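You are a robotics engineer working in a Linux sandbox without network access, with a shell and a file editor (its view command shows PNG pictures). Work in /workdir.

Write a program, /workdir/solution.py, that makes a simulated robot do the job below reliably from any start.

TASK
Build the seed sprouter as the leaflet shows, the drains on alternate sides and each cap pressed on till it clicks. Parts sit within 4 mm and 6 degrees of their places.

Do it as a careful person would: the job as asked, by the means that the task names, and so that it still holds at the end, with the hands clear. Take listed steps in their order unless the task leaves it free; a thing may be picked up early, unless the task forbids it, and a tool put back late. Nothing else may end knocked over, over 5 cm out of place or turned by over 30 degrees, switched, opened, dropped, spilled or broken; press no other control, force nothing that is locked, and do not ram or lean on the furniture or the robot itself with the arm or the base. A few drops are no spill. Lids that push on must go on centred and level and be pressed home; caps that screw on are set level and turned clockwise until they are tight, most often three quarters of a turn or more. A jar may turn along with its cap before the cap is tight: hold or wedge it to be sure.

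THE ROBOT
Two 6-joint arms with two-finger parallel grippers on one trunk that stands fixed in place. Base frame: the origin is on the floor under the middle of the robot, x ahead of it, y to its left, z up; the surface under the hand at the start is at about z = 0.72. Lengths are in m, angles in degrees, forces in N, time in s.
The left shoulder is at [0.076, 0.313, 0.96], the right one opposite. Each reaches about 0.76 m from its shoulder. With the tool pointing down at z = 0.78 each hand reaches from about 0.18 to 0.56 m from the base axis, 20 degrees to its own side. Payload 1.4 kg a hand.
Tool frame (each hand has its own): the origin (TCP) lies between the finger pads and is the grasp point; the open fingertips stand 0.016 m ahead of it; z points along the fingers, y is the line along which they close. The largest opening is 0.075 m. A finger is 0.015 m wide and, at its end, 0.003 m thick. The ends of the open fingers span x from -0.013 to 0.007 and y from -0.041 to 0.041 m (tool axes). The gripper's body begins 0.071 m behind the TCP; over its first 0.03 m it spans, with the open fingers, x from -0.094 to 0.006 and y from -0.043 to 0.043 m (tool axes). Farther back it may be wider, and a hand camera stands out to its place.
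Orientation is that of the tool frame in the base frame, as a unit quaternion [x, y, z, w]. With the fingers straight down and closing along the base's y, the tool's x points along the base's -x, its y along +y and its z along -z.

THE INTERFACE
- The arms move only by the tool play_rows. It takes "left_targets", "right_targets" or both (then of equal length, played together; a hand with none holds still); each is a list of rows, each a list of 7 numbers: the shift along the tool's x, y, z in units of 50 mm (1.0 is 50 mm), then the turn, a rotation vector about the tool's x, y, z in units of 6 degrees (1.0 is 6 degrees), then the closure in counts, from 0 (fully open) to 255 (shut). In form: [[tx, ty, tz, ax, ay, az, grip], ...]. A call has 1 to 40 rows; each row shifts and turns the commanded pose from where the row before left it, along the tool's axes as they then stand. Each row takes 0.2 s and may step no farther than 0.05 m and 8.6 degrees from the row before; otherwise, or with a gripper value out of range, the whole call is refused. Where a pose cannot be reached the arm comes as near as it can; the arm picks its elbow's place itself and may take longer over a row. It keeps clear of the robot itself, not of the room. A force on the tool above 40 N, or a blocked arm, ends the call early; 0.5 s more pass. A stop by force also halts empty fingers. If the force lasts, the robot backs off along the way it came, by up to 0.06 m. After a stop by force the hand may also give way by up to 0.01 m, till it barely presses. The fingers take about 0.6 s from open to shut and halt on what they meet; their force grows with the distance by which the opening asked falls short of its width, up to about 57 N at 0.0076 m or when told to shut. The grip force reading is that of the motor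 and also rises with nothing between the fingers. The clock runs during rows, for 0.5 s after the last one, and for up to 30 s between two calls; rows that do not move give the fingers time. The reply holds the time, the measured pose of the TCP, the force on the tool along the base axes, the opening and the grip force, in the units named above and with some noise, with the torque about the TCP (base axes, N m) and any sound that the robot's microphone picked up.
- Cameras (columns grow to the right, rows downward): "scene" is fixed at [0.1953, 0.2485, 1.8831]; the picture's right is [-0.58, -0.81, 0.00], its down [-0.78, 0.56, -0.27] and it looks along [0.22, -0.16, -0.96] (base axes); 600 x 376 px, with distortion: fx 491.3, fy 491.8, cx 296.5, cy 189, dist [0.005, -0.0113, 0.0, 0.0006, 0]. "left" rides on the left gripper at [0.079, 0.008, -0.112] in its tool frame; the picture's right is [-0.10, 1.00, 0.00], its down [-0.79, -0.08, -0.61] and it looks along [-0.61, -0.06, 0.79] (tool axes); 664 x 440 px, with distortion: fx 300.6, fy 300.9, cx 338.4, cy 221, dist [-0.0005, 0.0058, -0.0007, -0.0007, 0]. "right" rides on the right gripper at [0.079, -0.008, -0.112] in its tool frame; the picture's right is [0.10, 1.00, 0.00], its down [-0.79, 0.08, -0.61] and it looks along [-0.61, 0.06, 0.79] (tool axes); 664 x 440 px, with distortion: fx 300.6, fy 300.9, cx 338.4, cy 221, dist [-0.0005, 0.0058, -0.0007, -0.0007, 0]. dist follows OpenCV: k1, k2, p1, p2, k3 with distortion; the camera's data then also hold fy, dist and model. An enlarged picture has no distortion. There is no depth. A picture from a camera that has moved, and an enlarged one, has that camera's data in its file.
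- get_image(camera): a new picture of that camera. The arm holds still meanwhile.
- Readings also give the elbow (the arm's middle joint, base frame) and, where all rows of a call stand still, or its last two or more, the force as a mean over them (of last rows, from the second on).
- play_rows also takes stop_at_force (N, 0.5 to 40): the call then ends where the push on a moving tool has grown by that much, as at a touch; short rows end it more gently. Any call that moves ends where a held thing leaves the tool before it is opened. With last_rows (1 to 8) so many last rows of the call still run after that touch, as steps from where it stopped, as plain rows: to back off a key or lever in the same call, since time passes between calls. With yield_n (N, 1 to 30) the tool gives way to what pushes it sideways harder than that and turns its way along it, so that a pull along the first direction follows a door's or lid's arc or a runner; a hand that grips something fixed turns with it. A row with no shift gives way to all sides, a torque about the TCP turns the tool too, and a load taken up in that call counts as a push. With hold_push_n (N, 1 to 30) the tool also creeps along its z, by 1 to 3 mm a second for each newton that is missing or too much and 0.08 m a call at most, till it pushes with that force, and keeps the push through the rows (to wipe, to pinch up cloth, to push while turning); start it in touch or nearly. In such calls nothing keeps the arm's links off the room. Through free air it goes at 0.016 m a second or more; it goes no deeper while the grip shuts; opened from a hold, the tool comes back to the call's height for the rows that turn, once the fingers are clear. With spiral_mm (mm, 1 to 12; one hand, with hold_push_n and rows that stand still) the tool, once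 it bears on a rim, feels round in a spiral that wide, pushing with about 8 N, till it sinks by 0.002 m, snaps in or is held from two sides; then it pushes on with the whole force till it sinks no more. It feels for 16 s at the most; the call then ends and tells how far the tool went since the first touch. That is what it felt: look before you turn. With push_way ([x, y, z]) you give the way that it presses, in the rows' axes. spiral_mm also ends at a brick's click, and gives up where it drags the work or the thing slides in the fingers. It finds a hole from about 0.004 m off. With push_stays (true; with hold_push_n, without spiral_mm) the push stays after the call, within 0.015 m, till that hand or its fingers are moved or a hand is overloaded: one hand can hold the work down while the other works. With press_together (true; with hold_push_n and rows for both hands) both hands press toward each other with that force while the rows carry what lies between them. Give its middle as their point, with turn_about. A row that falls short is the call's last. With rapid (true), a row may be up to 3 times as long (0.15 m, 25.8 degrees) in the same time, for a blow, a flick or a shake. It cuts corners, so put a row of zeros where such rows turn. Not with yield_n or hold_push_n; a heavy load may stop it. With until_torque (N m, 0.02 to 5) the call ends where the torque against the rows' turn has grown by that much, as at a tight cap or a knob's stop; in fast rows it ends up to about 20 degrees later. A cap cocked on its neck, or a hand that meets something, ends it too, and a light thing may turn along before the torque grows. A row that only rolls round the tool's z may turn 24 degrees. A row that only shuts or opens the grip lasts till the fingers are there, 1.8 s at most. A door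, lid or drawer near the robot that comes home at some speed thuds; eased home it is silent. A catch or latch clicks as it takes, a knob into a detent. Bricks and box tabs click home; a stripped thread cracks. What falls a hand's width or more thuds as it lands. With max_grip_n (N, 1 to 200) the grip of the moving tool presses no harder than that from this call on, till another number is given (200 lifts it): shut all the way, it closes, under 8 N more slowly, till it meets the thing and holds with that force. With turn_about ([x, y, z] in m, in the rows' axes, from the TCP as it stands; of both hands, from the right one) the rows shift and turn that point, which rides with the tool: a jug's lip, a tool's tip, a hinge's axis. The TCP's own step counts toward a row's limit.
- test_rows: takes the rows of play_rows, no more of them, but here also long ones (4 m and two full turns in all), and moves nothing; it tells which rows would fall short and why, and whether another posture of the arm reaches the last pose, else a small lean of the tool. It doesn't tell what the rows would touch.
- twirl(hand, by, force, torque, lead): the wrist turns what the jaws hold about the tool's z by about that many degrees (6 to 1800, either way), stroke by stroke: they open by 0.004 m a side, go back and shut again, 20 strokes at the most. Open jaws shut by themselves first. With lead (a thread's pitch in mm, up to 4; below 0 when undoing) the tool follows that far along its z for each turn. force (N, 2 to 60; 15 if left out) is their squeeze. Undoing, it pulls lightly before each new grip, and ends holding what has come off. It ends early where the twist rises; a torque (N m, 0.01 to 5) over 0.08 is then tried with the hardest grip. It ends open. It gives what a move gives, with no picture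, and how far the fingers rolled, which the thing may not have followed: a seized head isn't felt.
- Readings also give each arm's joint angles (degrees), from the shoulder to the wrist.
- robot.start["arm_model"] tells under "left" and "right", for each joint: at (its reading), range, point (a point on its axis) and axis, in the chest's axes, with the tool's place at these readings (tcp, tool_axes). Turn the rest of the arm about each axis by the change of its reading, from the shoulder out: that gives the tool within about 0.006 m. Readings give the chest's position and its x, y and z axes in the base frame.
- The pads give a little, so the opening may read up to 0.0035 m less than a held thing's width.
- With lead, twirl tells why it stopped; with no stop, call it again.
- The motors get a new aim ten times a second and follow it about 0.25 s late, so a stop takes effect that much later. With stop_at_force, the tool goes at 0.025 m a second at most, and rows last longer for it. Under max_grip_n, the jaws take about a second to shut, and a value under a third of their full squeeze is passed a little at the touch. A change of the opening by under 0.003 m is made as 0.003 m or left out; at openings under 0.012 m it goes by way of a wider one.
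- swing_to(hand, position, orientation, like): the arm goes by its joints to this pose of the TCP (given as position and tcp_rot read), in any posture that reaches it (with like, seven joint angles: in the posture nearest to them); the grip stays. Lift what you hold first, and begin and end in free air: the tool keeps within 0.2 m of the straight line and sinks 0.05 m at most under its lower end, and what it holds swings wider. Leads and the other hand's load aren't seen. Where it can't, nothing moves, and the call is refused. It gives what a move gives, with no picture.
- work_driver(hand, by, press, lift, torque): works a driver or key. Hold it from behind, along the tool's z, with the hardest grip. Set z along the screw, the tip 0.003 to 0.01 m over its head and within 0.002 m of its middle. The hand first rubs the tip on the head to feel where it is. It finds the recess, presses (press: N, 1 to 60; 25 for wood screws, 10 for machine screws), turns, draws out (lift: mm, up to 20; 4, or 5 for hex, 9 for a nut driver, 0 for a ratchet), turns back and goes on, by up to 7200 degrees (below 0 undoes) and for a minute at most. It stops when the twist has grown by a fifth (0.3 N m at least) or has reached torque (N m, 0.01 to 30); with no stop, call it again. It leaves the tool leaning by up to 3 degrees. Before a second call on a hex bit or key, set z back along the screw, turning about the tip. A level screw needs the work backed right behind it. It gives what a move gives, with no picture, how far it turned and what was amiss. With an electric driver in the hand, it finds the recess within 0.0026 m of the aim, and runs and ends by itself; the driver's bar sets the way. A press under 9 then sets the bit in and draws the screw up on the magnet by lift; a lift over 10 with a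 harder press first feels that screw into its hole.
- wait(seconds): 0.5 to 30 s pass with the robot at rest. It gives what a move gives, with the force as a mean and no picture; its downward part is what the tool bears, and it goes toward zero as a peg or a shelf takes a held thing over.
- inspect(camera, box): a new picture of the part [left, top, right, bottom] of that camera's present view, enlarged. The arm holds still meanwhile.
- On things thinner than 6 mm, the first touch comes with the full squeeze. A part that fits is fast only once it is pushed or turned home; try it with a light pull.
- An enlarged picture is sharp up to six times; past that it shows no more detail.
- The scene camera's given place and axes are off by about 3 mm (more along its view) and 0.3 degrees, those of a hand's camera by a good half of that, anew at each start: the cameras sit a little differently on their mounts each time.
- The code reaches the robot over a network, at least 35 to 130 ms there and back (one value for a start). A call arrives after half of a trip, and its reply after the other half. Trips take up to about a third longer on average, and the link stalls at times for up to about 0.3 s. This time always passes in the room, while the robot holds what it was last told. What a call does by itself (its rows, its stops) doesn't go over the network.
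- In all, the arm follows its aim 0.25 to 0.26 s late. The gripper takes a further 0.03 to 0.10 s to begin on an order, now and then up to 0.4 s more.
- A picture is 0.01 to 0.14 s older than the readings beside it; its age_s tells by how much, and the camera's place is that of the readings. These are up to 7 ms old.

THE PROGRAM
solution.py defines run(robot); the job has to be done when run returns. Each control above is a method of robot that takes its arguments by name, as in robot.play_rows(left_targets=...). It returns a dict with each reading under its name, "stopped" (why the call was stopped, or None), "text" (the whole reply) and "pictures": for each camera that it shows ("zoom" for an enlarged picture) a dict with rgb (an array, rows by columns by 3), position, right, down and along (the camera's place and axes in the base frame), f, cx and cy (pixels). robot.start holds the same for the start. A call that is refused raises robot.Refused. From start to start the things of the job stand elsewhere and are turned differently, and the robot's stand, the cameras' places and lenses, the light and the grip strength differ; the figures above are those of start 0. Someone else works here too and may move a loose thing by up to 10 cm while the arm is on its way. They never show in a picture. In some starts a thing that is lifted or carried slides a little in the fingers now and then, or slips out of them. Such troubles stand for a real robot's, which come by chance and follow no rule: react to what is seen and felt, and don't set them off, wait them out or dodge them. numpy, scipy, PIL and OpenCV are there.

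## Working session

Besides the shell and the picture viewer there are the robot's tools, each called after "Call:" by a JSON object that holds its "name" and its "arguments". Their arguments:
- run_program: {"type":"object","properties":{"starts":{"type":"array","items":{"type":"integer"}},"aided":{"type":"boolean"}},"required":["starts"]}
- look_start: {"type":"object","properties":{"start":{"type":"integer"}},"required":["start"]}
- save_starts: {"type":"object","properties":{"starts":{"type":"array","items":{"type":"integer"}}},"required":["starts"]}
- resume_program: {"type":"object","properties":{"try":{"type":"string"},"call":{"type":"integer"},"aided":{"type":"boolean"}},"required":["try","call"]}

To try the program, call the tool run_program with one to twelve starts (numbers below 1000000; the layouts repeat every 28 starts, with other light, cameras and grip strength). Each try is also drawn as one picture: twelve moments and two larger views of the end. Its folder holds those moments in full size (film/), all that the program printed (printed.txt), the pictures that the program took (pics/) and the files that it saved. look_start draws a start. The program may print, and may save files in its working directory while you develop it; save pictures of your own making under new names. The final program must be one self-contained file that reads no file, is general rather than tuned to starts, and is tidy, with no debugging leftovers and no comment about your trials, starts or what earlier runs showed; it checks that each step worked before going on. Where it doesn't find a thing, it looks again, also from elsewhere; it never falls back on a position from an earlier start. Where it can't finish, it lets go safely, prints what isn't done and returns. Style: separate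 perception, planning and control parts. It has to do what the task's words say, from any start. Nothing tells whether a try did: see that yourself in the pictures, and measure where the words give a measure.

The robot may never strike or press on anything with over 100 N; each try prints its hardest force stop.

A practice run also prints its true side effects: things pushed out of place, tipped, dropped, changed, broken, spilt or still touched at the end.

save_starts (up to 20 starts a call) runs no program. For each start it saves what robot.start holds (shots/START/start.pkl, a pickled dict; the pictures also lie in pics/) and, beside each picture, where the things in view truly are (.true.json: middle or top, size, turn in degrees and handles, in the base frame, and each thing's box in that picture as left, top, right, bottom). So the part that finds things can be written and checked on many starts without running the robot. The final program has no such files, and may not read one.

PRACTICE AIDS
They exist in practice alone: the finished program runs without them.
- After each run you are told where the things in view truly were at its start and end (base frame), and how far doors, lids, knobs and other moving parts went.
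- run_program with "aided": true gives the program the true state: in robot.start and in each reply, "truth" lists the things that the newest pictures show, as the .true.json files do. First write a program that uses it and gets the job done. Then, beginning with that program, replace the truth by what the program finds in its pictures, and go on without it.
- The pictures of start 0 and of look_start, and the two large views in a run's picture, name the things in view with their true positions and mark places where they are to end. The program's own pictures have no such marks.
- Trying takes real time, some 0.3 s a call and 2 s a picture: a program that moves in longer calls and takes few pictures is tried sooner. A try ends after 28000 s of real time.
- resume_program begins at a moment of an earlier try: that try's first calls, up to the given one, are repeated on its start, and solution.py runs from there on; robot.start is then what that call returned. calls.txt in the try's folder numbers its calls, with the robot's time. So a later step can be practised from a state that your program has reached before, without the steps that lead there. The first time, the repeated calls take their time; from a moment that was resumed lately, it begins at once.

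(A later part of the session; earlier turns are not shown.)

```bash
cd /workdir && cat dev/p1_*.py dev/p2_*.py
```

```text
"""Builds the seed sprouter: dish, three seed trays, water tray, lid, dividers and caps.

The file has four parts. Geometry holds the parts' and the gripper's measures. Perception finds
the parts in pictures and fits their edges. Planning chooses grasps and paths. Control moves the
arms, checks each step and runs the job.
"""
import copy
import functools
import itertools
import math

import cv2
import numpy as np
from scipy.linalg import block_diag
from scipy.spatial import ConvexHull, cKDTree
from scipy.spatial.transform import Rotation

# ======================================================================================
# Geometry
# ======================================================================================

MM = 0.001
DEG = math.pi / 180
TABLE = 0.72
FAR = 80 * MM
HANDS = ("left", "right")
UP = np.array([0.0, 0.0, 1.0])


def rot(vector):
    return cv2.Rodrigues(np.array(vector, float))[0]


def rotvec(matrix):
    return Rotation.from_matrix(matrix).as_rotvec()


def rot_z(angle):
    c, s = math.cos(angle), math.sin(angle)
    return np.array([[c, -s, 0.0], [s, c, 0.0], [0.0, 0.0, 1.0]])


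def rot_y(angle):
    c, s = math.cos(angle), math.sin(angle)
    return np.array([[c, 0.0, s], [0.0, 1.0, 0.0], [-s, 0.0, c]])


def pose(turn=None, place=(0.0, 0.0, 0.0)):
    result = np.eye(4)
    if turn is not None:
        result[:3, :3] = turn
    result[:3, 3] = place
    return result


def inverse(frame):
    return pose(frame[:3, :3].T, -frame[:3, :3].T @ frame[:3, 3])


def apply(frame, points):
    """Points carried by a frame, or by each of an array of frames."""
    if frame.ndim == 2:
        return np.asarray(points, float) @ frame[:3, :3].T + frame[:3, 3]
    return points @ frame[:, :3, :3].transpose(0, 2, 1) + frame[:, None, :3, 3]


def shifted(frame, shift):
    result = frame.copy()
    result[..., :3, 3] += shift
    return result


def nudged(frame, step):
    """The frame after a step (shift, rotation vector) in base axes about its own origin."""
    return pose(rot(step[3:]) @ frame[:3, :3], frame[:3, 3] + step[:3])


def step_between(start, end):
    """The step for which nudged(start, step) is end."""
    return np.r_[end[:3, 3] - start[:3, 3], rotvec(end[:3, :3] @ start[:3, :3].T)]


def upright(x, y, z, yaw=0.0):
    return pose(rot_z(yaw), (x, y, z))


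def yaw_of(frame):
    return math.atan2(frame[1, 0] - frame[0, 1], frame[0, 0] + frame[1, 1])


def tilt_of(frame):
    return math.acos(min(1.0, max(-1.0, frame[2, 2])))


def toppled(frame):
    return tilt_of(frame) > 45 * DEG


def levelled(frame, z=None):
    return upright(frame[0, 3], frame[1, 3], frame[2, 3] if z is None else z, yaw_of(frame))


def rested(shape, turn, place):
    """The frame of a shape that is turned so, has its middle over the place and its lowest point at that height."""
    middle = turn @ shape.middle
    return pose(turn, np.array(place) - (middle[0], middle[1], (shape.corners @ turn[2]).min()))


def wrap(angle, period=2 * math.pi):
    return (angle + period / 2) % period - period / 2


def length(vector):
    return float(np.linalg.norm(vector))


def skew(v):
    return np.array([[0.0, -v[2], v[1]], [v[2], 0.0, -v[0]], [-v[1], v[0], 0.0]])


def tool_pose(place, heading, lean=0.0):
    """Fingers down, camera on the side opposite to the heading, tips leaning toward the heading."""
    return pose(rot_z(heading) @ rot_y(-lean) @ np.diag([-1.0, 1.0, -1.0]), place)


def spread(shift, turn):
    """Covariance of a step from its standard deviations (one number or three for each half)."""
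    return np.diag(np.r_[np.ones(3) * shift, np.ones(3) * turn] ** 2)


def lever(origin, point):
    """Turns a step of a body, taken about origin, into the same step taken about point."""
    result = np.eye(6)
    result[:3, 3:] = -skew(np.asarray(point) - origin)
    return result


def axes_of(frame):
    """Turns a step in the frame's axes into the same step in base axes."""
    return np.kron(np.eye(2), frame[:3, :3])


class Box:
    def __init__(self, low, high):
        self.low, self.high = np.array(low) * MM, np.array(high) * MM

    def crossing(self, points, ways):
        """Where along the rays they enter and leave the box."""
        ways = np.where(np.abs(ways) < 1e-9, 1e-9, ways)
        a, b = (self.low + 0.2 * MM - points) / ways, (self.high - 0.2 * MM - points) / ways
        return np.minimum(a, b).max(1), np.maximum(a, b).min(1)

    def distance(self, points):
        over = np.maximum(self.low - points, points - self.high)
        return np.linalg.norm(np.maximum(over, 0), axis=-1) + np.minimum(over.max(-1), 0)


class Cylinder:
    """Upright, with its axis at x = offset."""

    def __init__(self, radius, bottom, top, offset=0.0):
        self.radius, self.bottom, self.top = radius * MM, bottom * MM, top * MM
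        self.axis = np.array([offset * MM, 0.0])

    def crossing(self, points, ways):
        p, d = points[:, :2] - self.axis, ways[:, :2]
        a, b = (d * d).sum(1) + 1e-12, (p * d).sum(1)
        square = b * b - a * ((p * p).sum(1) - (self.radius - 0.2 * MM) ** 2)
        root = np.sqrt(np.maximum(square, 0))
        rise = np.where(np.abs(ways[:, 2]) < 1e-9, 1e-9, ways[:, 2])
        u, v = (self.bottom + 0.2 * MM - points[:, 2]) / rise, (self.top - 0.2 * MM - points[:, 2]) / rise
        return np.maximum((-b - root) / a, np.minimum(u, v)), np.minimum((-b + root) / a, np.maximum(u, v))

    def distance(self, points):
        out = np.linalg.norm(points[..., :2] - self.axis, axis=-1) - self.radius
        over = np.maximum(self.bottom - points[..., 2], points[..., 2] - self.top)
        return np.hypot(np.maximum(out, 0), np.maximum(over, 0)) + np.minimum(np.maximum(out, over), 0)


MAIN, MINOR, RING = 0, 1, 2


class Shape:
    """A part's solids and the edges that show in pictures. Measures in mm, origin under its middle.

    The period is the turn after which the part looks the same again; 0 for a round part.
    """

    def __init__(self, name, colour, size, solids, period=360):
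        self.name, self.colour, self.solids = name, colour, solids
        self.period = period * DEG
        self.size = np.array(size) * MM
        self.middle = np.array([0.0, 0.0, self.size[2] / 2])
        self.corners = np.array(list(itertools.product((-0.5, 0.5), (-0.5, 0.5), (0, 1)))) * self.size
        self.points, self.tangents, self.kinds = np.zeros((0, 3)), np.zeros((0, 3)), np.zeros(0, int)
        self.outlines = []

    def add(self, points, tangents, kind):
        self.points = np.vstack([self.points, points * MM])
        self.tangents = np.vstack([self.tangents, tangents])
        self.kinds = np.r_[self.kinds, np.broadcast_to(kind, len(points))]

    def line(self, start, end, count, kind=MAIN):
        start, way = np.array(start, float), np.subtract(end, start)
        share = (np.arange(count)[:, None] + 0.5) / count
        self.add(start + share * way, np.tile(way / length(way), (count, 1)), kind)

    def rectangle(self, half_x, half_y, z, count, kind=MAIN):
        for sign in (-1, 1):
            self.line((sign * half_x, 2 - half_y, z), (sign * half_x, half_y - 2, z), count, kind)
            self.line((2 - half_x, sign * half_y, z), (half_x - 2, sign * half_y, z), count, kind)

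    def circle(self, radius, z, count, kind=MAIN, offset=0.0, within=np.inf):
        angle = np.arange(count) * 2 * math.pi / count
        points = np.c_[offset + radius * np.cos(angle), radius * np.sin(angle), np.full(count, z)]
        keep = np.abs(points[:, :2]).max(1) < within
        self.add(points[keep], np.c_[-np.sin(angle), np.cos(angle), 0 * angle][keep], kind)

    def edges(self, eye):
        """Points, tangents and kinds of the edges, with the round sides' outlines as seen from eye."""
        points, tangents, kinds = [self.points], [self.tangents], [self.kinds]
        for side, count, kind in self.outlines:
            way = eye[:2] - side.axis
            if length(way) > 1.5 * side.radius:
                heights = np.linspace(side.bottom + MM, side.top - MM, count)
                for sign in (-1, 1):
                    angle = math.atan2(way[1], way[0]) + sign * math.acos(side.radius / length(way))
                    foot = side.axis + side.radius * np.array([math.cos(angle), math.sin(angle)])
                    points.append(np.c_[np.tile(foot, (count, 1)), heights])
                    tangents.append(np.tile(UP, (count, 1)))
                    kinds.append(np.full(count, kind))
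        return np.vstack(points), np.vstack(tangents), np.concatenate(kinds)

    def hides(self, points, eye, behind=False):
        """Which points (in the part's frame) the part hides from the eye, or with behind also backs."""
        hidden = np.zeros(len(points), bool)
        for solid in self.solids:
            enter, leave = solid.crossing(points, eye - points)
            hidden |= np.minimum(leave, 1.0) > np.maximum(enter, -10.0 * behind) + 1e-6
        return hidden

    def distance(self, points):
        return np.min([solid.distance(points) for solid in self.solids], axis=0)


OUTER, INNER, FOOT, FLOOR, RIM, DRAIN = 65.0, 62.0, 7.0, 11.0, 42.0, 33.0
HOLDER_SLOTS = (-40, 0, 40)


def walls(bottom, top):
    """Four walls that stop short of the rounded corners."""
    half = OUTER - 1.8
    return [box for low, high in ((-OUTER, -INNER), (INNER, OUTER))
            for box in (Box((low, -half, bottom + 0.5), (high, half, top)), Box((-half, low, bottom + 0.5), (half, high, top)))]


def add_rim(shape, bottom, top):
    shape.rectangle(OUTER - 0.1, OUTER - 0.1, top - 0.1, 22)
    shape.rectangle(INNER, INNER, top - 0.1, 22)
    shape.rectangle(OUTER - 0.1, OUTER - 0.1, bottom + 0.5, 12, MINOR)
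    for x, y in itertools.product((0.9 - OUTER, OUTER - 0.9), repeat=2):
        shape.line((x, y, bottom + 3), (x, y, top - 3), 5, MINOR)


def tray_shape(name, colour, ribs):
    solids = walls(FOOT, RIM) + [Box((-INNER, -INNER, FOOT + 0.5), (INNER, INNER, FLOOR)), Cylinder(5, FLOOR, 22, DRAIN)]
    if ribs:
        solids += [Box((-6, 54, FLOOR), (6, INNER, 32)), Box((-6, -INNER, FLOOR), (6, -54, 32))]
    shape = Shape(name, colour, (130, 130, RIM), solids)
    add_rim(shape, FOOT, RIM)
    shape.circle(3.0, 23.5, 12, MINOR, DRAIN)
    for ring in range(11):
        shape.circle(11.7 + 7.31 * ring, FLOOR + 0.5, 24 + 4 * ring, RING, DRAIN, within=58)
    return shape


def dish_shape():
    shape = Shape("drip dish", "white", (130, 130, 46), walls(0, 46) + [Box((-INNER, -INNER, 0.5), (INNER, INNER, 3))], 90)
    add_rim(shape, 0, 46)
    shape.rectangle(INNER, INNER, 3, 8, MINOR)
    return shape


def lid_shape():
    knob, nipple = Cylinder(16, FLOOR, 29.5), Cylinder(7, 30, 39)
    shape = Shape("lid", "white", (130, 130, 40), [Box((-OUTER, -OUTER, FOOT + 0.4), (OUTER, OUTER, FLOOR)), knob, nipple], 90)
    shape.rectangle(OUTER - 0.1, OUTER - 0.1, FLOOR - 0.1, 26)
    shape.rectangle(OUTER - 0.1, OUTER - 0.1, FOOT + 0.4, 16, MINOR)
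    shape.circle(16, FLOOR, 32, MINOR)
    shape.circle(16, 29.5, 32, MINOR)
    shape.circle(7, 39, 16, MINOR)
    shape.outlines = [(knob, 8, MINOR), (nipple, 4, MINOR)]
    return shape


def cap_shape(name, colour, radius, height, bore):
    side = Cylinder(radius, 0, height - 1.5)
    shape = Shape(name, colour, (2 * radius, 2 * radius, height), [side, Cylinder(radius - 1.5, 0, height)], 0)
    shape.circle(radius, 0, 48)
    shape.circle(radius - 1.5, height, 36)
    shape.circle(bore, 0, 24, MINOR)
    shape.outlines = [(side, 12, MAIN)]
    return shape


def divider_shape():
    shape = Shape("divider", "white", (3, 122, 22), [Box((-1.5, -61, 0.3), (1.5, 61, 21.8))], 180)
    for sign in (-1, 1):
        shape.line((sign * 1.5, -59, 21.8), (sign * 1.5, 59, 21.8), 44)
        shape.line((sign * 1.5, -59, 0.3), (sign * 1.5, 59, 0.3), 28, MINOR)
        for z in (0, 22):
            shape.line((-0.6, sign * 61, z), (0.6, sign * 61, z), 3, MINOR)
        for x in (-1.5, 1.5):
            shape.line((x, sign * 61, 2), (x, sign * 61, 20), 8, MINOR)
    return shape


def flat_divider_shape():
    """A divider that lies on its face."""
    shape = Shape("fallen divider", "white", (22, 122, 3), [Box((-11, -61, 0), (11, 61, 3))], 180)
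    for sign, (z, kind) in itertools.product((-1, 1), ((3, MAIN), (0, MINOR))):
        shape.line((sign * 11, -60, z), (sign * 11, 60, z), 30, kind)
        shape.line((-10, sign * 61, z), (10, sign * 61, z), 12, kind)
    return shape


@functools.lru_cache(maxsize=None)
def holder_shape(slots):
    """The wooden holder with dividers standing in these slots."""
    solids = [Box((-58, -45, 0), (58, 45, 8))]
    solids += [Box((x - 6, y - 6, 8), (x + 6, y + 6, 17)) for x in HOLDER_SLOTS for y in (-36, 36)]
    solids += [Box((x - 1.5, -61, 8.3), (x + 1.5, 61, 29.8)) for x in slots]
    shape = Shape("divider holder", "wood", (116, 122, 30), solids, period=180)
    shape.slots = slots
    shape.rectangle(58, 45, 8, 24)
    shape.rectangle(58, 45, 0, 16, MINOR)
    for x in slots:
        shape.add(DIVIDER.points / MM + (x, 0, 8), DIVIDER.tangents, DIVIDER.kinds)
    return shape


SEED_TRAY = tray_shape("seed tray", "green", ribs=True)
WATER_TRAY = tray_shape("water tray", "blue", ribs=False)
DISH, LID, DIVIDER, FLAT_DIVIDER = dish_shape(), lid_shape(), divider_shape(), flat_divider_shape()
# A divider's frame in that of the flat one, for either long edge as its top.
ON_EDGE = [pose(rot_y(sign * 90 * DEG), (-sign * 11 * MM, 0, 1.5 * MM)) for sign in (-1, 1)]
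SIPHON_CAP, VENT_CAP = cap_shape("siphon cap", "red", 9.5, 20, 5.7), cap_shape("vent cap", "yellow", 14, 16, 7.6)
HOLDERS = [holder_shape(slots) for count in range(4) for slots in itertools.combinations(HOLDER_SLOTS, count)]
TRAYS, CAPS = (SEED_TRAY, WATER_TRAY), (SIPHON_CAP, VENT_CAP)
TOWER = Shape("finished sprouter", None, (130, 130, 206), [Box((-OUTER, -OUTER, 0), (OUTER, OUTER, 190)), Cylinder(16, 0, 206)])
STAND = Shape("stand", None, (360, 900, 1400), [Box((-100, -440, 785), (168, 440, 862)), Cylinder(45, 0, 1400, -30)])


def gaps(points, bodies, table=True):
    """Each point's distance from the nearest body or the table, up to FAR."""
    flat = points.reshape(-1, 3)
    result, low, high = np.minimum(flat[:, 2] - TABLE + FAR * (not table), FAR), flat.min(0), flat.max(0)
    for shape, frame in bodies:
        corners = apply(frame, shape.corners)
        if np.all(corners.max(0) > low - FAR) and np.all(corners.min(0) < high + FAR):
            local = apply(inverse(frame), flat)
            near = (np.abs(local - shape.middle) < shape.size / 2 + FAR).all(1)
            if near.any():
                result[near] = np.minimum(result[near], shape.distance(local[near]))
    return result.reshape(points.shape[:-1])


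# A finger's sections in the tool frame: z, the least and the greatest x, and its thickness (mm).
FINGER = ((16, -4, 6, 3), (0, -13, 6.5, 6), (-30, -33, 7, 17), (-48, -58, 7, 24), (-60, -92, 7, 29), (-71, -94, 7, 29))
# The gripper's body as boxes (mm) with their frames in the tool frame: slide, motor, stalk and camera.
< truncated lines 371-457 >
...ase + 0 * outward, self.base + self.SHOULDER * outward]
        for index, size in enumerate((self.UPPER, self.FORE, self.WRIST)):
            points.append(points[-1] + size * links[..., index, :])
        hinge = np.cross(normal, links[..., 2, :])
        along = np.cos(side) * links[..., 2, :] - np.sin(side) * normal
        x = np.cos(roll) * hinge + np.sin(roll) * np.cross(along, hinge)
        tools = np.zeros(joints.shape[:-1] + (4, 4))
        tools[..., :3, :3] = np.stack([x, np.cross(along, x), along], -1)
        tools[..., :3, 3] = points[-1] + tools[..., :3, :3] @ self.TOOL
        tools[..., 3, 3] = 1
        return tools, np.stack(points + points[-1:], -2), np.stack([UP + 0 * outward, normal, normal, normal, hinge, along], -2)

    def jacobian(self, joints):
        """The tool's step for a small turn of each joint."""
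        tool, points, axes = self.chain(joints)
        return np.vstack([np.cross(axes, tool[:3, 3] - points).T, axes.T])

    def straining(self, tool, force):
        """The aim that makes the soft joints put this force on what holds the tool at this pose."""
        joints = self.solve(tool)
        return self.chain(joints + force @ self.jacobian(joints)[:3] / self.STIFFNESS)[0]

    def balls(self, joints):
        """Centres of balls of LINK_RADIUS that cover the links from the elbow to the wrist's motors."""
        _, points, axes = self.chain(joints)
        shoulder, elbow, knuckle, wrist = (points[..., index, :] for index in range(1, 5))
        centres = [(shoulder + 2 * elbow) / 3] + [elbow + share * (knuckle - elbow) for share in np.linspace(0, 1, 6)]
        return np.stack(centres + [wrist, wrist - 0.06 * axes[..., 4, :]], -2)


def link_hulls(balls):
    """An arm's links as corner points of convex pieces."""
    ways = 0.8 * LINK_RADIUS * np.vstack([np.eye(3), -np.eye(3)])
    return [np.vstack([a + ways, b + ways]) for a, b in zip(balls, balls[1:])]


def other_hand(hand):
    return HANDS[1 - HANDS.index(hand)]


LINK_RADIUS = 0.045
ARMS = {hand: Arm(hand) for hand in HANDS}
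# ======================================================================================
# Perception
# ======================================================================================


# Each colour's range of hue (degrees), saturation and value.
COLOURS = {"red": ((-22, 14), (0.45, 1), (0.2, 1)), "yellow": ((36, 64), (0.5, 1), (0.4, 1)),
           "wood": ((16, 46), (0.33, 0.9), (0.12, 0.85)), "green": ((72, 150), (0.35, 1), (0.1, 1)),
           "blue": ((190, 230), (0.4, 1), (0.15, 1)), "white": ((-30, 330), (0, 0.22), (0.35, 1))}


def to_hsv(rgb):
    hsv = cv2.cvtColor(np.clip(rgb, 0, 1).astype(np.float32), cv2.COLOR_RGB2HSV)
    hsv[..., 0] = (hsv[..., 0] + 30) % 360 - 30
    return hsv


def resemblance(tones, colour):
    """From 0 to 1: how well these tones pass for the colour, in shade or sheen too."""
    if colour == "wood":
        return np.maximum(resemblance(tones, "yellow"), resemblance(tones, "white"))
    hue, saturation, value = np.moveaxis(to_hsv(tones ** 2), -1, 0)
    if colour == "white":
        return np.clip((0.5 - saturation) / 0.15, 0, 1) * np.clip((value - 0.12) / 0.1, 0, 1)
    low, high = COLOURS[colour][0]
    return np.clip((saturation - 0.12) / 0.13, 0, 1) * (hue > low - 20) * (hue < high + 15)


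class Picture:
    """A camera's view: its lens, the best guess of its true pose, its pixels, and what the grippers hide."""

    def __init__(self, data, camera):
        self.camera = camera
        self.rgb = np.asarray(data["rgb"])
        self.height, self.width = self.rgb.shape[:2]
        u, _, v = np.linalg.svd(np.column_stack([data["right"], data["down"], data["along"]]))
        self.read_pose = pose(u @ v, data["position"])
        self.pose = self.read_pose
        self.focal = np.array([data["f"], data.get("fy", data["f"])], float)
        self.centre = np.array([data["cx"], data["cy"]], float) - 0.5
        self.lens = np.array(data.get("dist", np.zeros(5)), float)
        self.tones = cv2.GaussianBlur(np.sqrt(self.rgb.astype(np.float32) / 255), (0, 0), 0.6)
        self.hidden = np.zeros((self.height, self.width), np.uint8)

    def moved(self, frame):
        """The same lens at another pose, to foresee what it would show."""
        view = copy.copy(self)
        view.pose, view.hidden = frame, np.zeros_like(self.hidden)
        return view

    @property
    def eye(self):
        return self.pose[:3, 3]

    def project(self, points):
        local = apply(inverse(self.pose), points)
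        depth = np.maximum(local[..., 2], 5 * MM)
        x, y = local[..., 0] / depth, local[..., 1] / depth
        k1, k2, p1, p2, k3 = self.lens
        r = np.minimum(x * x + y * y, 3.0)
        gain = 1 + r * (k1 + r * (k2 + r * k3))
        return np.stack([x * gain + p2 * r + 2 * (p1 * x * y + p2 * x * x) * (r < 3),
                         y * gain + p1 * r + 2 * (p2 * x * y + p1 * y * y) * (r < 3)], -1) * self.focal + self.centre

    def rays(self, pixels):
        plain = (np.asarray(pixels, float).reshape(-1, 1, 2) - self.centre) / self.focal
        plain = cv2.undistortPoints(plain, np.eye(3), self.lens).reshape(-1, 2)
        ways = np.c_[plain, np.ones(len(plain))] @ self.pose[:3, :3].T
        return ways / np.linalg.norm(ways, axis=1)[:, None]

    def on_level(self, pixels, z):
        ways = self.rays(pixels)
        return self.eye + ways * ((z - self.eye[2]) / np.minimum(ways[:, 2], -0.02))[:, None]

    def shows(self, pixels, border=3):
        column, row = np.round(np.clip(pixels, -1, 1e4)).astype(int).T
        inside = (column >= border) & (column < self.width - border) & (row >= border) & (row < self.height - border)
        return inside & (self.hidden[np.clip(row, 0, self.height - 1), np.clip(column, 0, self.width - 1)] == 0)

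    def hide(self, hulls, margin):
        """Marks convex bodies (corner points in the base frame), grown by the margin, as hiding."""
        for corners in hulls:
            depth = apply(inverse(self.pose), corners)[:, 2]
            if depth.min() > 15 * MM:
                outline = cv2.convexHull(np.clip(self.project(corners), -5000, 5000).round().astype(np.int32))
                cv2.fillConvexPoly(self.hidden, outline, 1)
                cv2.polylines(self.hidden, [outline], True, 1, max(1, int(2 * margin * self.focal[0] / depth.mean())))


def sample(image, pixels):
    pixels = pixels.astype(np.float32)
    return cv2.remap(image, pixels[..., 0], pixels[..., 1], cv2.INTER_LINEAR, borderMode=cv2.BORDER_REPLICATE)


def visible_edges(picture, shape, frame, others=()):
    """The part's edge points (base frame) that should show, with their tangents and kinds."""
    eye = apply(inverse(frame), picture.eye)
    points, tangents, kinds = shape.edges(eye)
    keep = ~shape.hides(points, eye)
    points = apply(frame, points)
    for other, other_frame in others:
        back = inverse(other_frame)
        keep &= ~other.hides(apply(back, points), apply(back, picture.eye))
    keep &= picture.shows(picture.project(points)) & ((points - picture.eye) @ picture.pose[:3, 2] > 20 * MM)
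    return points[keep], tangents[keep] @ frame[:3, :3].T, kinds[keep]


class EdgeEvidence:
    """For each visible edge point of a part: the picture's edges across it, and how a step moves it."""

    CANDIDATES = 5

    def __init__(self, picture, shape, frame, doubt, others):
        points, tangents, self.kinds = visible_edges(picture, shape, frame, others)
        self.count = len(points)
        if not self.count:
            return
        pixels = picture.project(points)
        along = picture.project(points + 0.1 * MM * tangents) - pixels
        along /= np.linalg.norm(along, axis=1)[:, None] + 1e-12
        across = np.c_[-along[:, 1], along[:, 0]]
        slope = np.stack([((picture.project(points + 0.01 * MM * axis) - pixels) * across).sum(1) / (0.01 * MM)
                          for axis in np.eye(3)], 1)
        self.jacobian = np.c_[slope, np.cross(points - frame[:3, 3], slope)]
        sway = np.sqrt(np.einsum("ni,ij,nj->n", self.jacobian, doubt, self.jacobian))
        per_mm = float(np.median(np.linalg.norm(slope, axis=1))) * MM
        self.grain = max(1.0, per_mm / 3.5)
        self.reach = float(np.clip(2.5 * np.percentile(sway, 80), 4, 45 * self.grain))
        self.jacobian /= self.grain
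        self.worth = np.where(self.kinds == MAIN, 1.0, 0.6)
        back, aside = inverse(frame), slope / np.linalg.norm(slope, axis=1)[:, None] * 0.8 * MM
        covered = [shape.hides(apply(back, points + way * aside), apply(back, picture.eye), behind=True) for way in (-1, 1)]
        self._find_candidates(picture, pixels, along, across, per_mm, covered, shape.colour)

    def _find_candidates(self, picture, pixels, along, across, per_mm, covered, colour):
        gap = int(round(2 * self.grain))
        width = max(3, int(round(2.2 * per_mm)))
        pad = max(gap, width)
        offsets = np.arange(-int(2 * self.reach) - pad, int(2 * self.reach) + pad + 1) * 0.5
        line = pixels[:, None] + across[:, None] * offsets[None, :, None]
        profile = np.mean([sample(picture.tones, line + along[:, None] * a) for a in (-3, -1.5, 0, 1.5, 3)], axis=0)
        size = len(offsets)

        def part(shift):
            return profile[:, pad + shift:size - pad + shift]

        response = np.linalg.norm(part(gap) - part(-gap), axis=2)
        groove = np.minimum(part(width).sum(2), part(-width).sum(2)) - part(0).sum(2)
        smooth = (part(width) + part(-width)).sum(2) / 2 - part(0).sum(2)
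        ring = self.kinds == RING
        response[ring] = np.maximum(smooth, 0)[ring]
        peaks = np.zeros_like(response)
        peaks[:, 1:-1] = response[:, 1:-1] * ((response[:, 1:-1] > response[:, :-2]) & (response[:, 1:-1] >= response[:, 2:]))
        peaks[ring] *= (groove > 0.3 * smooth)[ring]
        coloured = resemblance(profile, colour)
        tint = np.maximum(covered[0][:, None] * coloured[:, :-2 * pad], covered[1][:, None] * coloured[:, 2 * pad:])
        tint = np.where((covered[0] | covered[1])[:, None], 0.4 + 0.6 * tint, 1.0).astype(np.float32)
        best = np.clip(np.argsort(-peaks * tint, axis=1)[:, :self.CANDIDATES], 1, peaks.shape[1] - 2)
        rows = np.arange(len(peaks))[:, None]
        before, at, after = response[rows, best - 1], response[rows, best], response[rows, best + 1]
        fine = np.clip(0.5 * (before - after) / np.minimum(before - 2 * at + after, -1e-9), -0.5, 0.5)
        self.offsets = offsets[pad + best] + 0.5 * fine
        strength = peaks[rows, best] ** 2
        found = pixels[:, None] + across[:, None] * self.offsets[..., None]
        shown = picture.shows(found.reshape(-1, 2), 1).reshape(best.shape)
        self.weights = strength / (strength + 0.016 ** 2) * tint[rows, best] * shown
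        self.offsets = (self.offsets / self.grain).astype(np.float32)

    def likeness(self, steps, width, stride=1):
        """For each step, edge point and candidate: how well they agree."""
        moved = (steps @ self.jacobian[::stride].T).astype(np.float32)
        miss = self.offsets[None, ::stride] - moved[:, :, None]
        return self.weights[::stride] * np.exp(-0.5 * np.minimum((miss / width) ** 2, 40))

    def gain(self, steps, width, stride):
        return 0.25 * stride * np.log(self.likeness(steps, width, stride).max(2) + 0.25) @ self.worth[::stride]

    def normal_equations(self, steps, width):
        like = self.likeness(steps, width)
        share = like / (like.sum(2, keepdims=True) + 0.15) * (self.worth / (4 * max(width, 0.7) ** 2))[:, None]
        return (self.jacobian.T * share.sum(2)[:, None]) @ self.jacobian, (share * self.offsets).sum(2) @ self.jacobian


class Fit:
    """A fitted pose, what the picture tells of it, and the share of each kind of edge that was found.

    Information and pull are the two sides of the normal equations for the step from the guess.
    """

    def __init__(self, guess, frame, information, pull, kinds, support):
        self.guess, self.frame, self.information, self.pull = guess, frame, information, pull
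        self.seen = int((kinds == MAIN).sum())
        shown = np.array([(kinds == kind).sum() > 5 for kind in (MAIN, MINOR, RING)])
        shares = [float(support[kinds == kind].mean()) if shown[kind] else 0.0 for kind in (MAIN, MINOR, RING)]
        self.main, self.minor, self.rings = shares
        self.score = float(np.average(shares, weights=shown * (2, 1, 1) + 1e-9))


def fit_edges(picture, shape, guess, doubt, others=()):
    """Fits the part's pose to the edges in the picture. Doubt is the covariance of the guess."""
    belief = np.linalg.inv(doubt)
    frame, search = guess, doubt
    result = Fit(guess, guess, np.zeros((6, 6)), np.zeros(6), np.zeros(0), np.zeros(0))
    for turn in range(3):
        evidence = EdgeEvidence(picture, shape, frame, search, others)
        if evidence.count < 12:
            break
        home, reach = step_between(frame, guess), evidence.reach / evidence.grain

        def merit(steps, width, stride=1):
            away = steps - home
            return evidence.gain(steps, width, stride) - 0.5 * np.einsum("ki,ij,kj->k", away, belief, away)

        steps, widths = np.zeros((1, 6)), (1.2, 0.8, 0.6, 0.6)
        if turn == 0 and reach > 4.5:
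            draws = np.random.default_rng(0).standard_normal((1500, 6)) * np.linspace(0.2, 1.1, 1500)[:, None]
            draws = draws @ np.linalg.cholesky(search).T
            coarse = max(1.5, reach / 7)
            ranked = np.argsort(-merit(draws, coarse, max(1, evidence.count // 130)))
            steps, widths = np.vstack([steps, draws[ranked[:15]]]), np.geomspace(coarse, 0.6, 12)
        for width in widths:
            information, pull = evidence.normal_equations(steps, width)
            steps = np.linalg.solve(information + belief, (pull + belief @ home)[..., None])[..., 0]
        best = int(np.argmax(merit(steps, 0.8)))
        frame = nudged(frame, steps[best])
        result = Fit(guess, frame, information[best], (information[best] + belief) @ step_between(guess, frame),
                     evidence.kinds, evidence.likeness(steps[best:best + 1], 1.0)[0].max(1))
        search = np.linalg.inv(information[best] + belief)
    return result


def fit_widely(picture, shape, guess, doubt, others):
    """Like fit_edges, but splits a doubt that is too wide for one search along its widest direction."""
    variances, ways = np.linalg.eigh(doubt[:3, :3])
    if variances[-1] < (20 * MM) ** 2:
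        return fit_edges(picture, shape, guess, doubt, others)
    widest = doubt[:, :3] @ ways[:, -1] / math.sqrt(variances[-1])
    fits = [fit_edges(picture, shape, nudged(guess, share * widest), doubt - 0.85 * np.outer(widest, widest), others)
            for share in np.linspace(-2.1, 2.1, 7)]
    return max(fits, key=lambda fit: fit.score * min(fit.seen, 80))
```

```bash
cd /workdir && sed -n 365,460p dev/p1_geometry.py
```

```text
    return result.reshape(points.shape[:-1])


# A finger's sections in the tool frame: z, the least and the greatest x, and its thickness (mm).
FINGER = ((16, -4, 6, 3), (0, -13, 6.5, 6), (-30, -33, 7, 17), (-48, -58, 7, 24), (-60, -92, 7, 29), (-71, -94, 7, 29))
# The gripper's body as boxes (mm) with their frames in the tool frame: slide, motor, stalk and camera.
BODY = (((-94, -48, -101), (8, 48, -66), pose()), ((-76, -32, -200), (-12, 32, -101), pose()),
        ((-12, -20, -136), (80, 20, -107), pose()),
        ((-13, -21, -26), (13, 21, 0), pose(rot_y(-37.6 * DEG), (0.079, 0, -0.112))))
WIDEST = 75 * MM
PADS = np.array([0, 0, 8]) * MM
FINGERTIPS = np.array(list(itertools.product((-4, 6), (-3, 3), (16,)))) * MM


def gripper_hulls(opening):
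    """The fingers and the body as corner points of convex pieces in the tool frame."""
    hulls = []
    for sign in (-1, 1):
        for sections in zip(FINGER, FINGER[1:]):
            hulls.append(np.array([(x * MM, sign * (opening / 2 + y * MM), z * MM)
                                   for z, low, high, thick in sections for x in (low, high) for y in (0, thick)]))
    return hulls + [apply(frame, np.array(list(itertools.product(*zip(low, high)))) * MM) for low, high, frame in BODY]


def gripper_body(tool, opening):
    """The gripper as a shape with its frame, so that the other hand can be kept clear of it."""
    frame = pose(rot_y(math.pi), (0, 0, FINGER[0][0] * MM))
    hulls = [apply(inverse(frame), hull) / MM for hull in gripper_hulls(opening)]
    return Shape("gripper", None, (200, 100, 220), [Box(hull.min(0), hull.max(0)) for hull in hulls]), tool @ frame


def skin(corners, spacing, faces):
    """Points on the edges, or on the faces too, of one of the gripper's pieces."""
    block = corners.reshape(2, 2, 2, 3)
    counts = [2 + int(np.linalg.norm(np.diff(block, axis=axis), axis=-1).max() / spacing) for axis in range(3)]
    shares = np.array(list(itertools.product(*(np.linspace(0, 1, count) for count in counts))))
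    shares = shares[(shares % 1 == 0).sum(1) >= (1 if faces else 2)]
    return np.einsum("na,nb,nc,abcd->nd", *(np.c_[1 - share, share] for share in shares.T), block)


@functools.lru_cache(maxsize=None)
def gripper_cloud(opening):
    """Points that cover the gripper in the tool frame, and the room that each needs round it."""
    hulls = gripper_hulls(opening)
    pieces = [(skin(hull, 3.5 * MM if hull[:, 2].min() > -35 * MM else 10 * MM, False), 0.0) for hull in hulls[:-len(BODY)]]
    pieces += [(skin(hull, 18 * MM, True), 3 * MM) for hull in hulls[-len(BODY):]]
    return np.vstack([points for points, _ in pieces]), np.concatenate([np.full(len(points), room) for points, room in pieces])


class Arm:
    """An arm's kinematics. Its joints: swing, shoulder, elbow and wrist pitch, side tilt, and roll.

    The methods take one pose or posture, or arrays of them.
    """

    SHOULDER, UPPER, FORE, WRIST = 0.02, 0.264, 0.2523, 0.0737
    TOOL = np.array([0.044, 0.0, 0.1666])
    LOW = np.array([-100, -85, 20.5, -74, -88, -118]) * DEG
    HIGH = np.array([100, 115, 158, 101.8, 88, 118]) * DEG
    STIFFNESS = np.array([170.0, 400.0, 380.0, 11.0, 13.0, 13.0])

    def __init__(self, hand):
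        self.side = 1 if hand == "left" else -1
        self.base = np.array([0.06, 0.3 * self.side, 0.96])

    def solve(self, tools):
        """The joints for tool poses. Out of reach, the elbow's bend comes out below zero."""
        turn = tools[..., :3, :3]
        wrist = tools[..., :3, 3] - turn @ self.TOOL - self.base
        swing = np.arctan2(wrist[..., 1], wrist[..., 0])
        c, s = np.cos(swing)[..., None], np.sin(swing)[..., None]
        ahead, across = c * turn[..., 0, :] + s * turn[..., 1, :], c * turn[..., 1, :] - s * turn[..., 0, :]
        pitch = np.arctan2(ahead[..., 2], turn[..., 2, 2]) % (2 * math.pi)
        out = np.hypot(wrist[..., 0], wrist[..., 1]) - self.SHOULDER - self.WRIST * np.sin(pitch)
        up = wrist[..., 2] - self.WRIST * np.cos(pitch)
        cosine = (out ** 2 + up ** 2 - self.UPPER ** 2 - self.FORE ** 2) / (2 * self.UPPER * self.FORE)
        elbow = np.arccos(np.clip(cosine, -1, 1))
        shoulder = np.arctan2(out, up) - np.arctan2(self.FORE * np.sin(elbow), self.UPPER + self.FORE * np.cos(elbow))
        return np.stack([swing, shoulder, elbow - np.maximum(cosine - 1, 0), pitch - shoulder - elbow,
                         -np.arcsin(np.clip(across[..., 2], -1, 1)), np.arctan2(across[..., 0], across[..., 1])], -1)

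    def slack(self, joints):
        """How far the joint nearest to its limit is from it."""
        return np.minimum(joints - self.LOW, self.HIGH - joints).min(-1)

    def chain(self, joints):
        """The tool's pose, and a point and the direction of each joint's axis."""
        swing, side, roll = joints[..., 0], joints[..., 4, None], joints[..., 5, None]
        outward = np.stack([np.cos(swing), np.sin(swing), 0 * swing], -1)
        normal = np.cross(UP, outward)
        pitches = np.cumsum(joints[..., 1:4], -1)[..., None]
        links = np.sin(pitches) * outward[..., None, :] + np.cos(pitches) * UP
        points = [self.base + 0 * outward, self.base + self.SHOULDER * outward]
        for index, size in enumerate((self.UPPER, self.FORE, self.WRIST)):
            points.append(points[-1] + size * links[..., index, :])
        hinge = np.cross(normal, links[..., 2, :])
```

```bash
cd /workdir && cat dev/p3_find.py
```

```text
TABLE_LOW, TABLE_HIGH = np.array([0.13, -0.62]), np.array([0.93, 0.80])


def colour_masks(picture):
    """Where each colour shows, once the camera's cast is taken out."""
    rgb = cv2.GaussianBlur(picture.rgb.astype(np.float32) / 255, (0, 0), 0.6)
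    grey = rgb[(rgb.min(2) > 0.72 * rgb.max(2)) & (rgb.min(2) > 0.3)]
    if len(grey) > 2000:
        cast = np.median(grey, axis=0)
        rgb = rgb * (cast.mean() / cast)
    hsv = to_hsv(rgb)
    return {name: cv2.inRange(hsv, *np.array(ranges, float).T) // 255 for name, ranges in COLOURS.items()}


class TopView:
    """A picture laid out on a level plane, with the direction and strength of its edges."""

    CELL = 2.5 * MM

    def __init__(self, picture, z):
        self.z = z
        grid = np.stack(np.meshgrid(*(np.arange(a, b, self.CELL) for a, b in zip(TABLE_LOW, TABLE_HIGH)), [z]), -1)[:, :, 0]
        self.pixels = picture.project(grid)
        ahead = (grid - picture.eye) @ picture.pose[:3, 2] > 30 * MM
        self.shown = (picture.shows(self.pixels.reshape(-1, 2)).reshape(ahead.shape) & ahead).astype(np.uint8)
        self.shown = cv2.erode(self.shown, np.ones((3, 3), np.uint8)).astype(np.float32)
        top = cv2.GaussianBlur(sample(picture.tones, self.pixels), (0, 0), 0.5)
        dx, dy = (cv2.Sobel(top, cv2.CV_32F, a, 1 - a, scale=1 / 8) for a in (1, 0))
        xx, yy, xy = (dx * dx).sum(2), (dy * dy).sum(2), (dx * dy).sum(2)
        self.doubled = np.dstack([xx - yy, 2 * xy]) * (self.shown / (xx + yy + 0.012 ** 2))[..., None]

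    def rectangles(self, half_x, half_y, count):
        """The best places for a rectangle of this size: (score, frame), best first."""
        height, width = self.shown.shape
        best, best_yaw = np.zeros((height, width), np.float32), np.zeros((height, width), np.float32)
        for yaw in np.arange(0, 90 if half_x == half_y else 180, 6) * DEG:
            score = self._score(yaw, half_x, half_y)
            best_yaw[score > best] = yaw
            best = np.maximum(best, score)
        best = cv2.GaussianBlur(best, (0, 0), 1.0)
        found = []
        for _ in range(count):
            _, score, _, (column, row) = cv2.minMaxLoc(best)
            found.append((score, upright(*(TABLE_LOW + self.CELL * np.array([column, row])), TABLE, best_yaw[row, column])))
            cv2.circle(best, (column, row), int(20 * MM / self.CELL), 0, -1)
        return found

    def _score(self, yaw, half_x, half_y):
        height, width = self.shown.shape
        size = int(math.hypot(height, width))
        warp = cv2.getRotationMatrix2D((width / 2, height / 2), yaw / DEG, 1)
        warp[:, 2] += ((size - width) / 2, (size - height) / 2)
        aligned = self.doubled @ np.array([math.cos(2 * yaw), math.sin(2 * yaw)], np.float32)
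        aligned, shown = (cv2.warpAffine(image, warp, (size, size)) for image in (aligned, self.shown))
        sides = []
        for sign, axis, across, along in ((1, 1, half_x, half_y), (-1, 0, half_y, half_x)):
            window = (1, int(1.8 * along / self.CELL))[::sign]
            share = cv2.blur(shown, window)
            line = (cv2.blur(np.maximum(sign * aligned, 0) ** 3, window) + 0.06) / (share + 0.2) * 1.2
            line = cv2.dilate(line, np.ones((1, 5)[::sign], np.uint8))
            sides += [np.roll(line, way * round(across / self.CELL), axis) for way in (-1, 1)]
        return cv2.warpAffine(np.prod(sides, axis=0) ** 0.25, warp, (width, height), flags=cv2.WARP_INVERSE_MAP)

    def share(self, mask, frame, half_x, half_y):
        """The share of a rectangle's shown area that the mask covers."""
        steps = np.linspace(-1, 1, 12)
        points = apply(frame, np.stack(np.meshgrid(steps * half_x, steps * half_y, [0.0]), -1).reshape(-1, 3))
        cells = ((points[:, :2] - TABLE_LOW) / self.CELL)[None]
        shown = sample(self.shown, cells)
        return float((sample(mask, sample(self.pixels, cells)) * shown).sum() / (shown.sum() + 20))


class Sighting:
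    """A hint that a part rests on a level: the pixel of a point on its axis, that point's height over the level, and its yaw."""

    def __init__(self, shape, pixel, level, height, yaw=0.0, score=0.0):
        self.shape, self.pixel, self.level, self.height, self.yaw, self.score = shape, pixel, level, height, yaw, score

    def frame(self, picture):
        return upright(*picture.on_level(self.pixel, self.level + self.height)[0, :2], self.level, self.yaw)


# The level rectangles that parts are known by: height, half sizes (mm), least share of the part's colour, and the parts.
OUTLINES = ((44, 64, 64, 0.5, (DISH, *TRAYS)), (9, 65, 65, 0.5, (LID,)), (3, 11, 61, 0.5, (FLAT_DIVIDER,)), (8, 58, 45, 0.25, HOLDERS))


def rectangle_sightings(picture, masks, shapes, levels):
    """Where the larger parts may rest: the lowest first, and of these the clearest."""
    sightings = []
    for (z, half_x, half_y, least, group), level in itertools.product(OUTLINES, levels):
        if shapes.intersection(group):
            view = TopView(picture, level + z * MM)
            for (score, frame), shape in itertools.product(view.rectangles(half_x * MM, half_y * MM, 12), shapes.intersection(group)):
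                if score > 0.42 and view.share(masks[shape.colour], frame, 0.65 * half_x * MM, 0.65 * half_y * MM) > least:
                    sightings.append(Sighting(shape, picture.project((*frame[:2, 3], view.z)), level, z * MM, yaw_of(frame), score))
    return sorted(sightings, key=lambda sighting: (sighting.level, -sighting.score))


def cap_sightings(picture, masks, shapes, levels):
    """Spots of a cap's colour and size."""
    sightings = []
    for shape in shapes.intersection(CAPS):
        _, _, stats, centres = cv2.connectedComponentsWithStats(masks[shape.colour] & (1 - picture.hidden))
        for (area, pixel), level in itertools.product(zip(stats[1:, cv2.CC_STAT_AREA], centres[1:]), levels):
            place = picture.on_level(pixel, level + shape.middle[2])[0]
            way = place - picture.eye
            slant = way @ picture.pose[:3, 2] / length(way)
            expected = shape.size[0] * shape.size[2] * 1.15 * (picture.focal[0] / length(way)) ** 2 / slant ** 3
            if 0.45 < area / expected < 1.7 and np.all((place[:2] > TABLE_LOW) & (place[:2] < TABLE_HIGH)):
                sightings.append(Sighting(shape, pixel, level, shape.middle[2]))
    return sightings


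def fit_drain(picture, shape, frame, others):
    """Of a tray's four quarter turns, the fit whose rings round the drain show best; or None if that is unclear."""
    fits = sorted((fit_edges(picture, shape, frame @ pose(rot_z(turn * 90 * DEG)), spread(MM, 0.5 * DEG), others)
                   for turn in range(4)), key=lambda fit: -fit.rings)
    return fits[0] if fits[0].rings > 1.4 * fits[1].rings else None


def fit_toppled(picture, shape, frame, doubt, others):
    """The best fit of a cap that stands upside down or lies on its side. Its bore tells the ends apart."""
    turns = [rot_y(math.pi)] + [rot_z(yaw * DEG) @ rot_y(90 * DEG) for yaw in range(0, 360, 30)]
    doubt = doubt + spread(MM, (0, 0, 10 * DEG))
    return max((fit_edges(picture, shape, rested(shape, turn, frame[:3, 3]), doubt, others) for turn in turns), key=lambda fit: fit.score)


def fit_askew(picture, shape, frame, doubt, others):
    """The best fit of a part that is propped up on some side."""
    middle, ray = pose(None, shape.middle), np.r_[frame[:3, 3] - picture.eye, 0, 0, 0]
    doubt = doubt + np.outer(ray, ray) * (8 * MM / ray[2]) ** 2 + spread(0.0, (5 * DEG, 5 * DEG, 0))
    tilts = [np.zeros(3)] + [rot_z(angle * DEG)[:, 0] * 11 * DEG for angle in range(0, 360, 60)]
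    fits = [fit_edges(picture, shape, nudged(frame @ middle, np.r_[0, 0, 0, tilt]) @ inverse(middle), doubt, others) for tilt in tilts]
    return max(fits, key=lambda fit: fit.score)


def fit_fallen(picture, shape, frame, doubt, others):
    """Fits a part as it should stand, unless it fits clearly better toppled or askew."""
    fit = fit_edges(picture, shape, frame, doubt, others)
    if fit.score > 0.88:
        return fit
    other = (fit_toppled if shape in CAPS else fit_askew)(picture, shape, frame, doubt, others)
    return other if other.score > fit.score + 0.07 else fit
```

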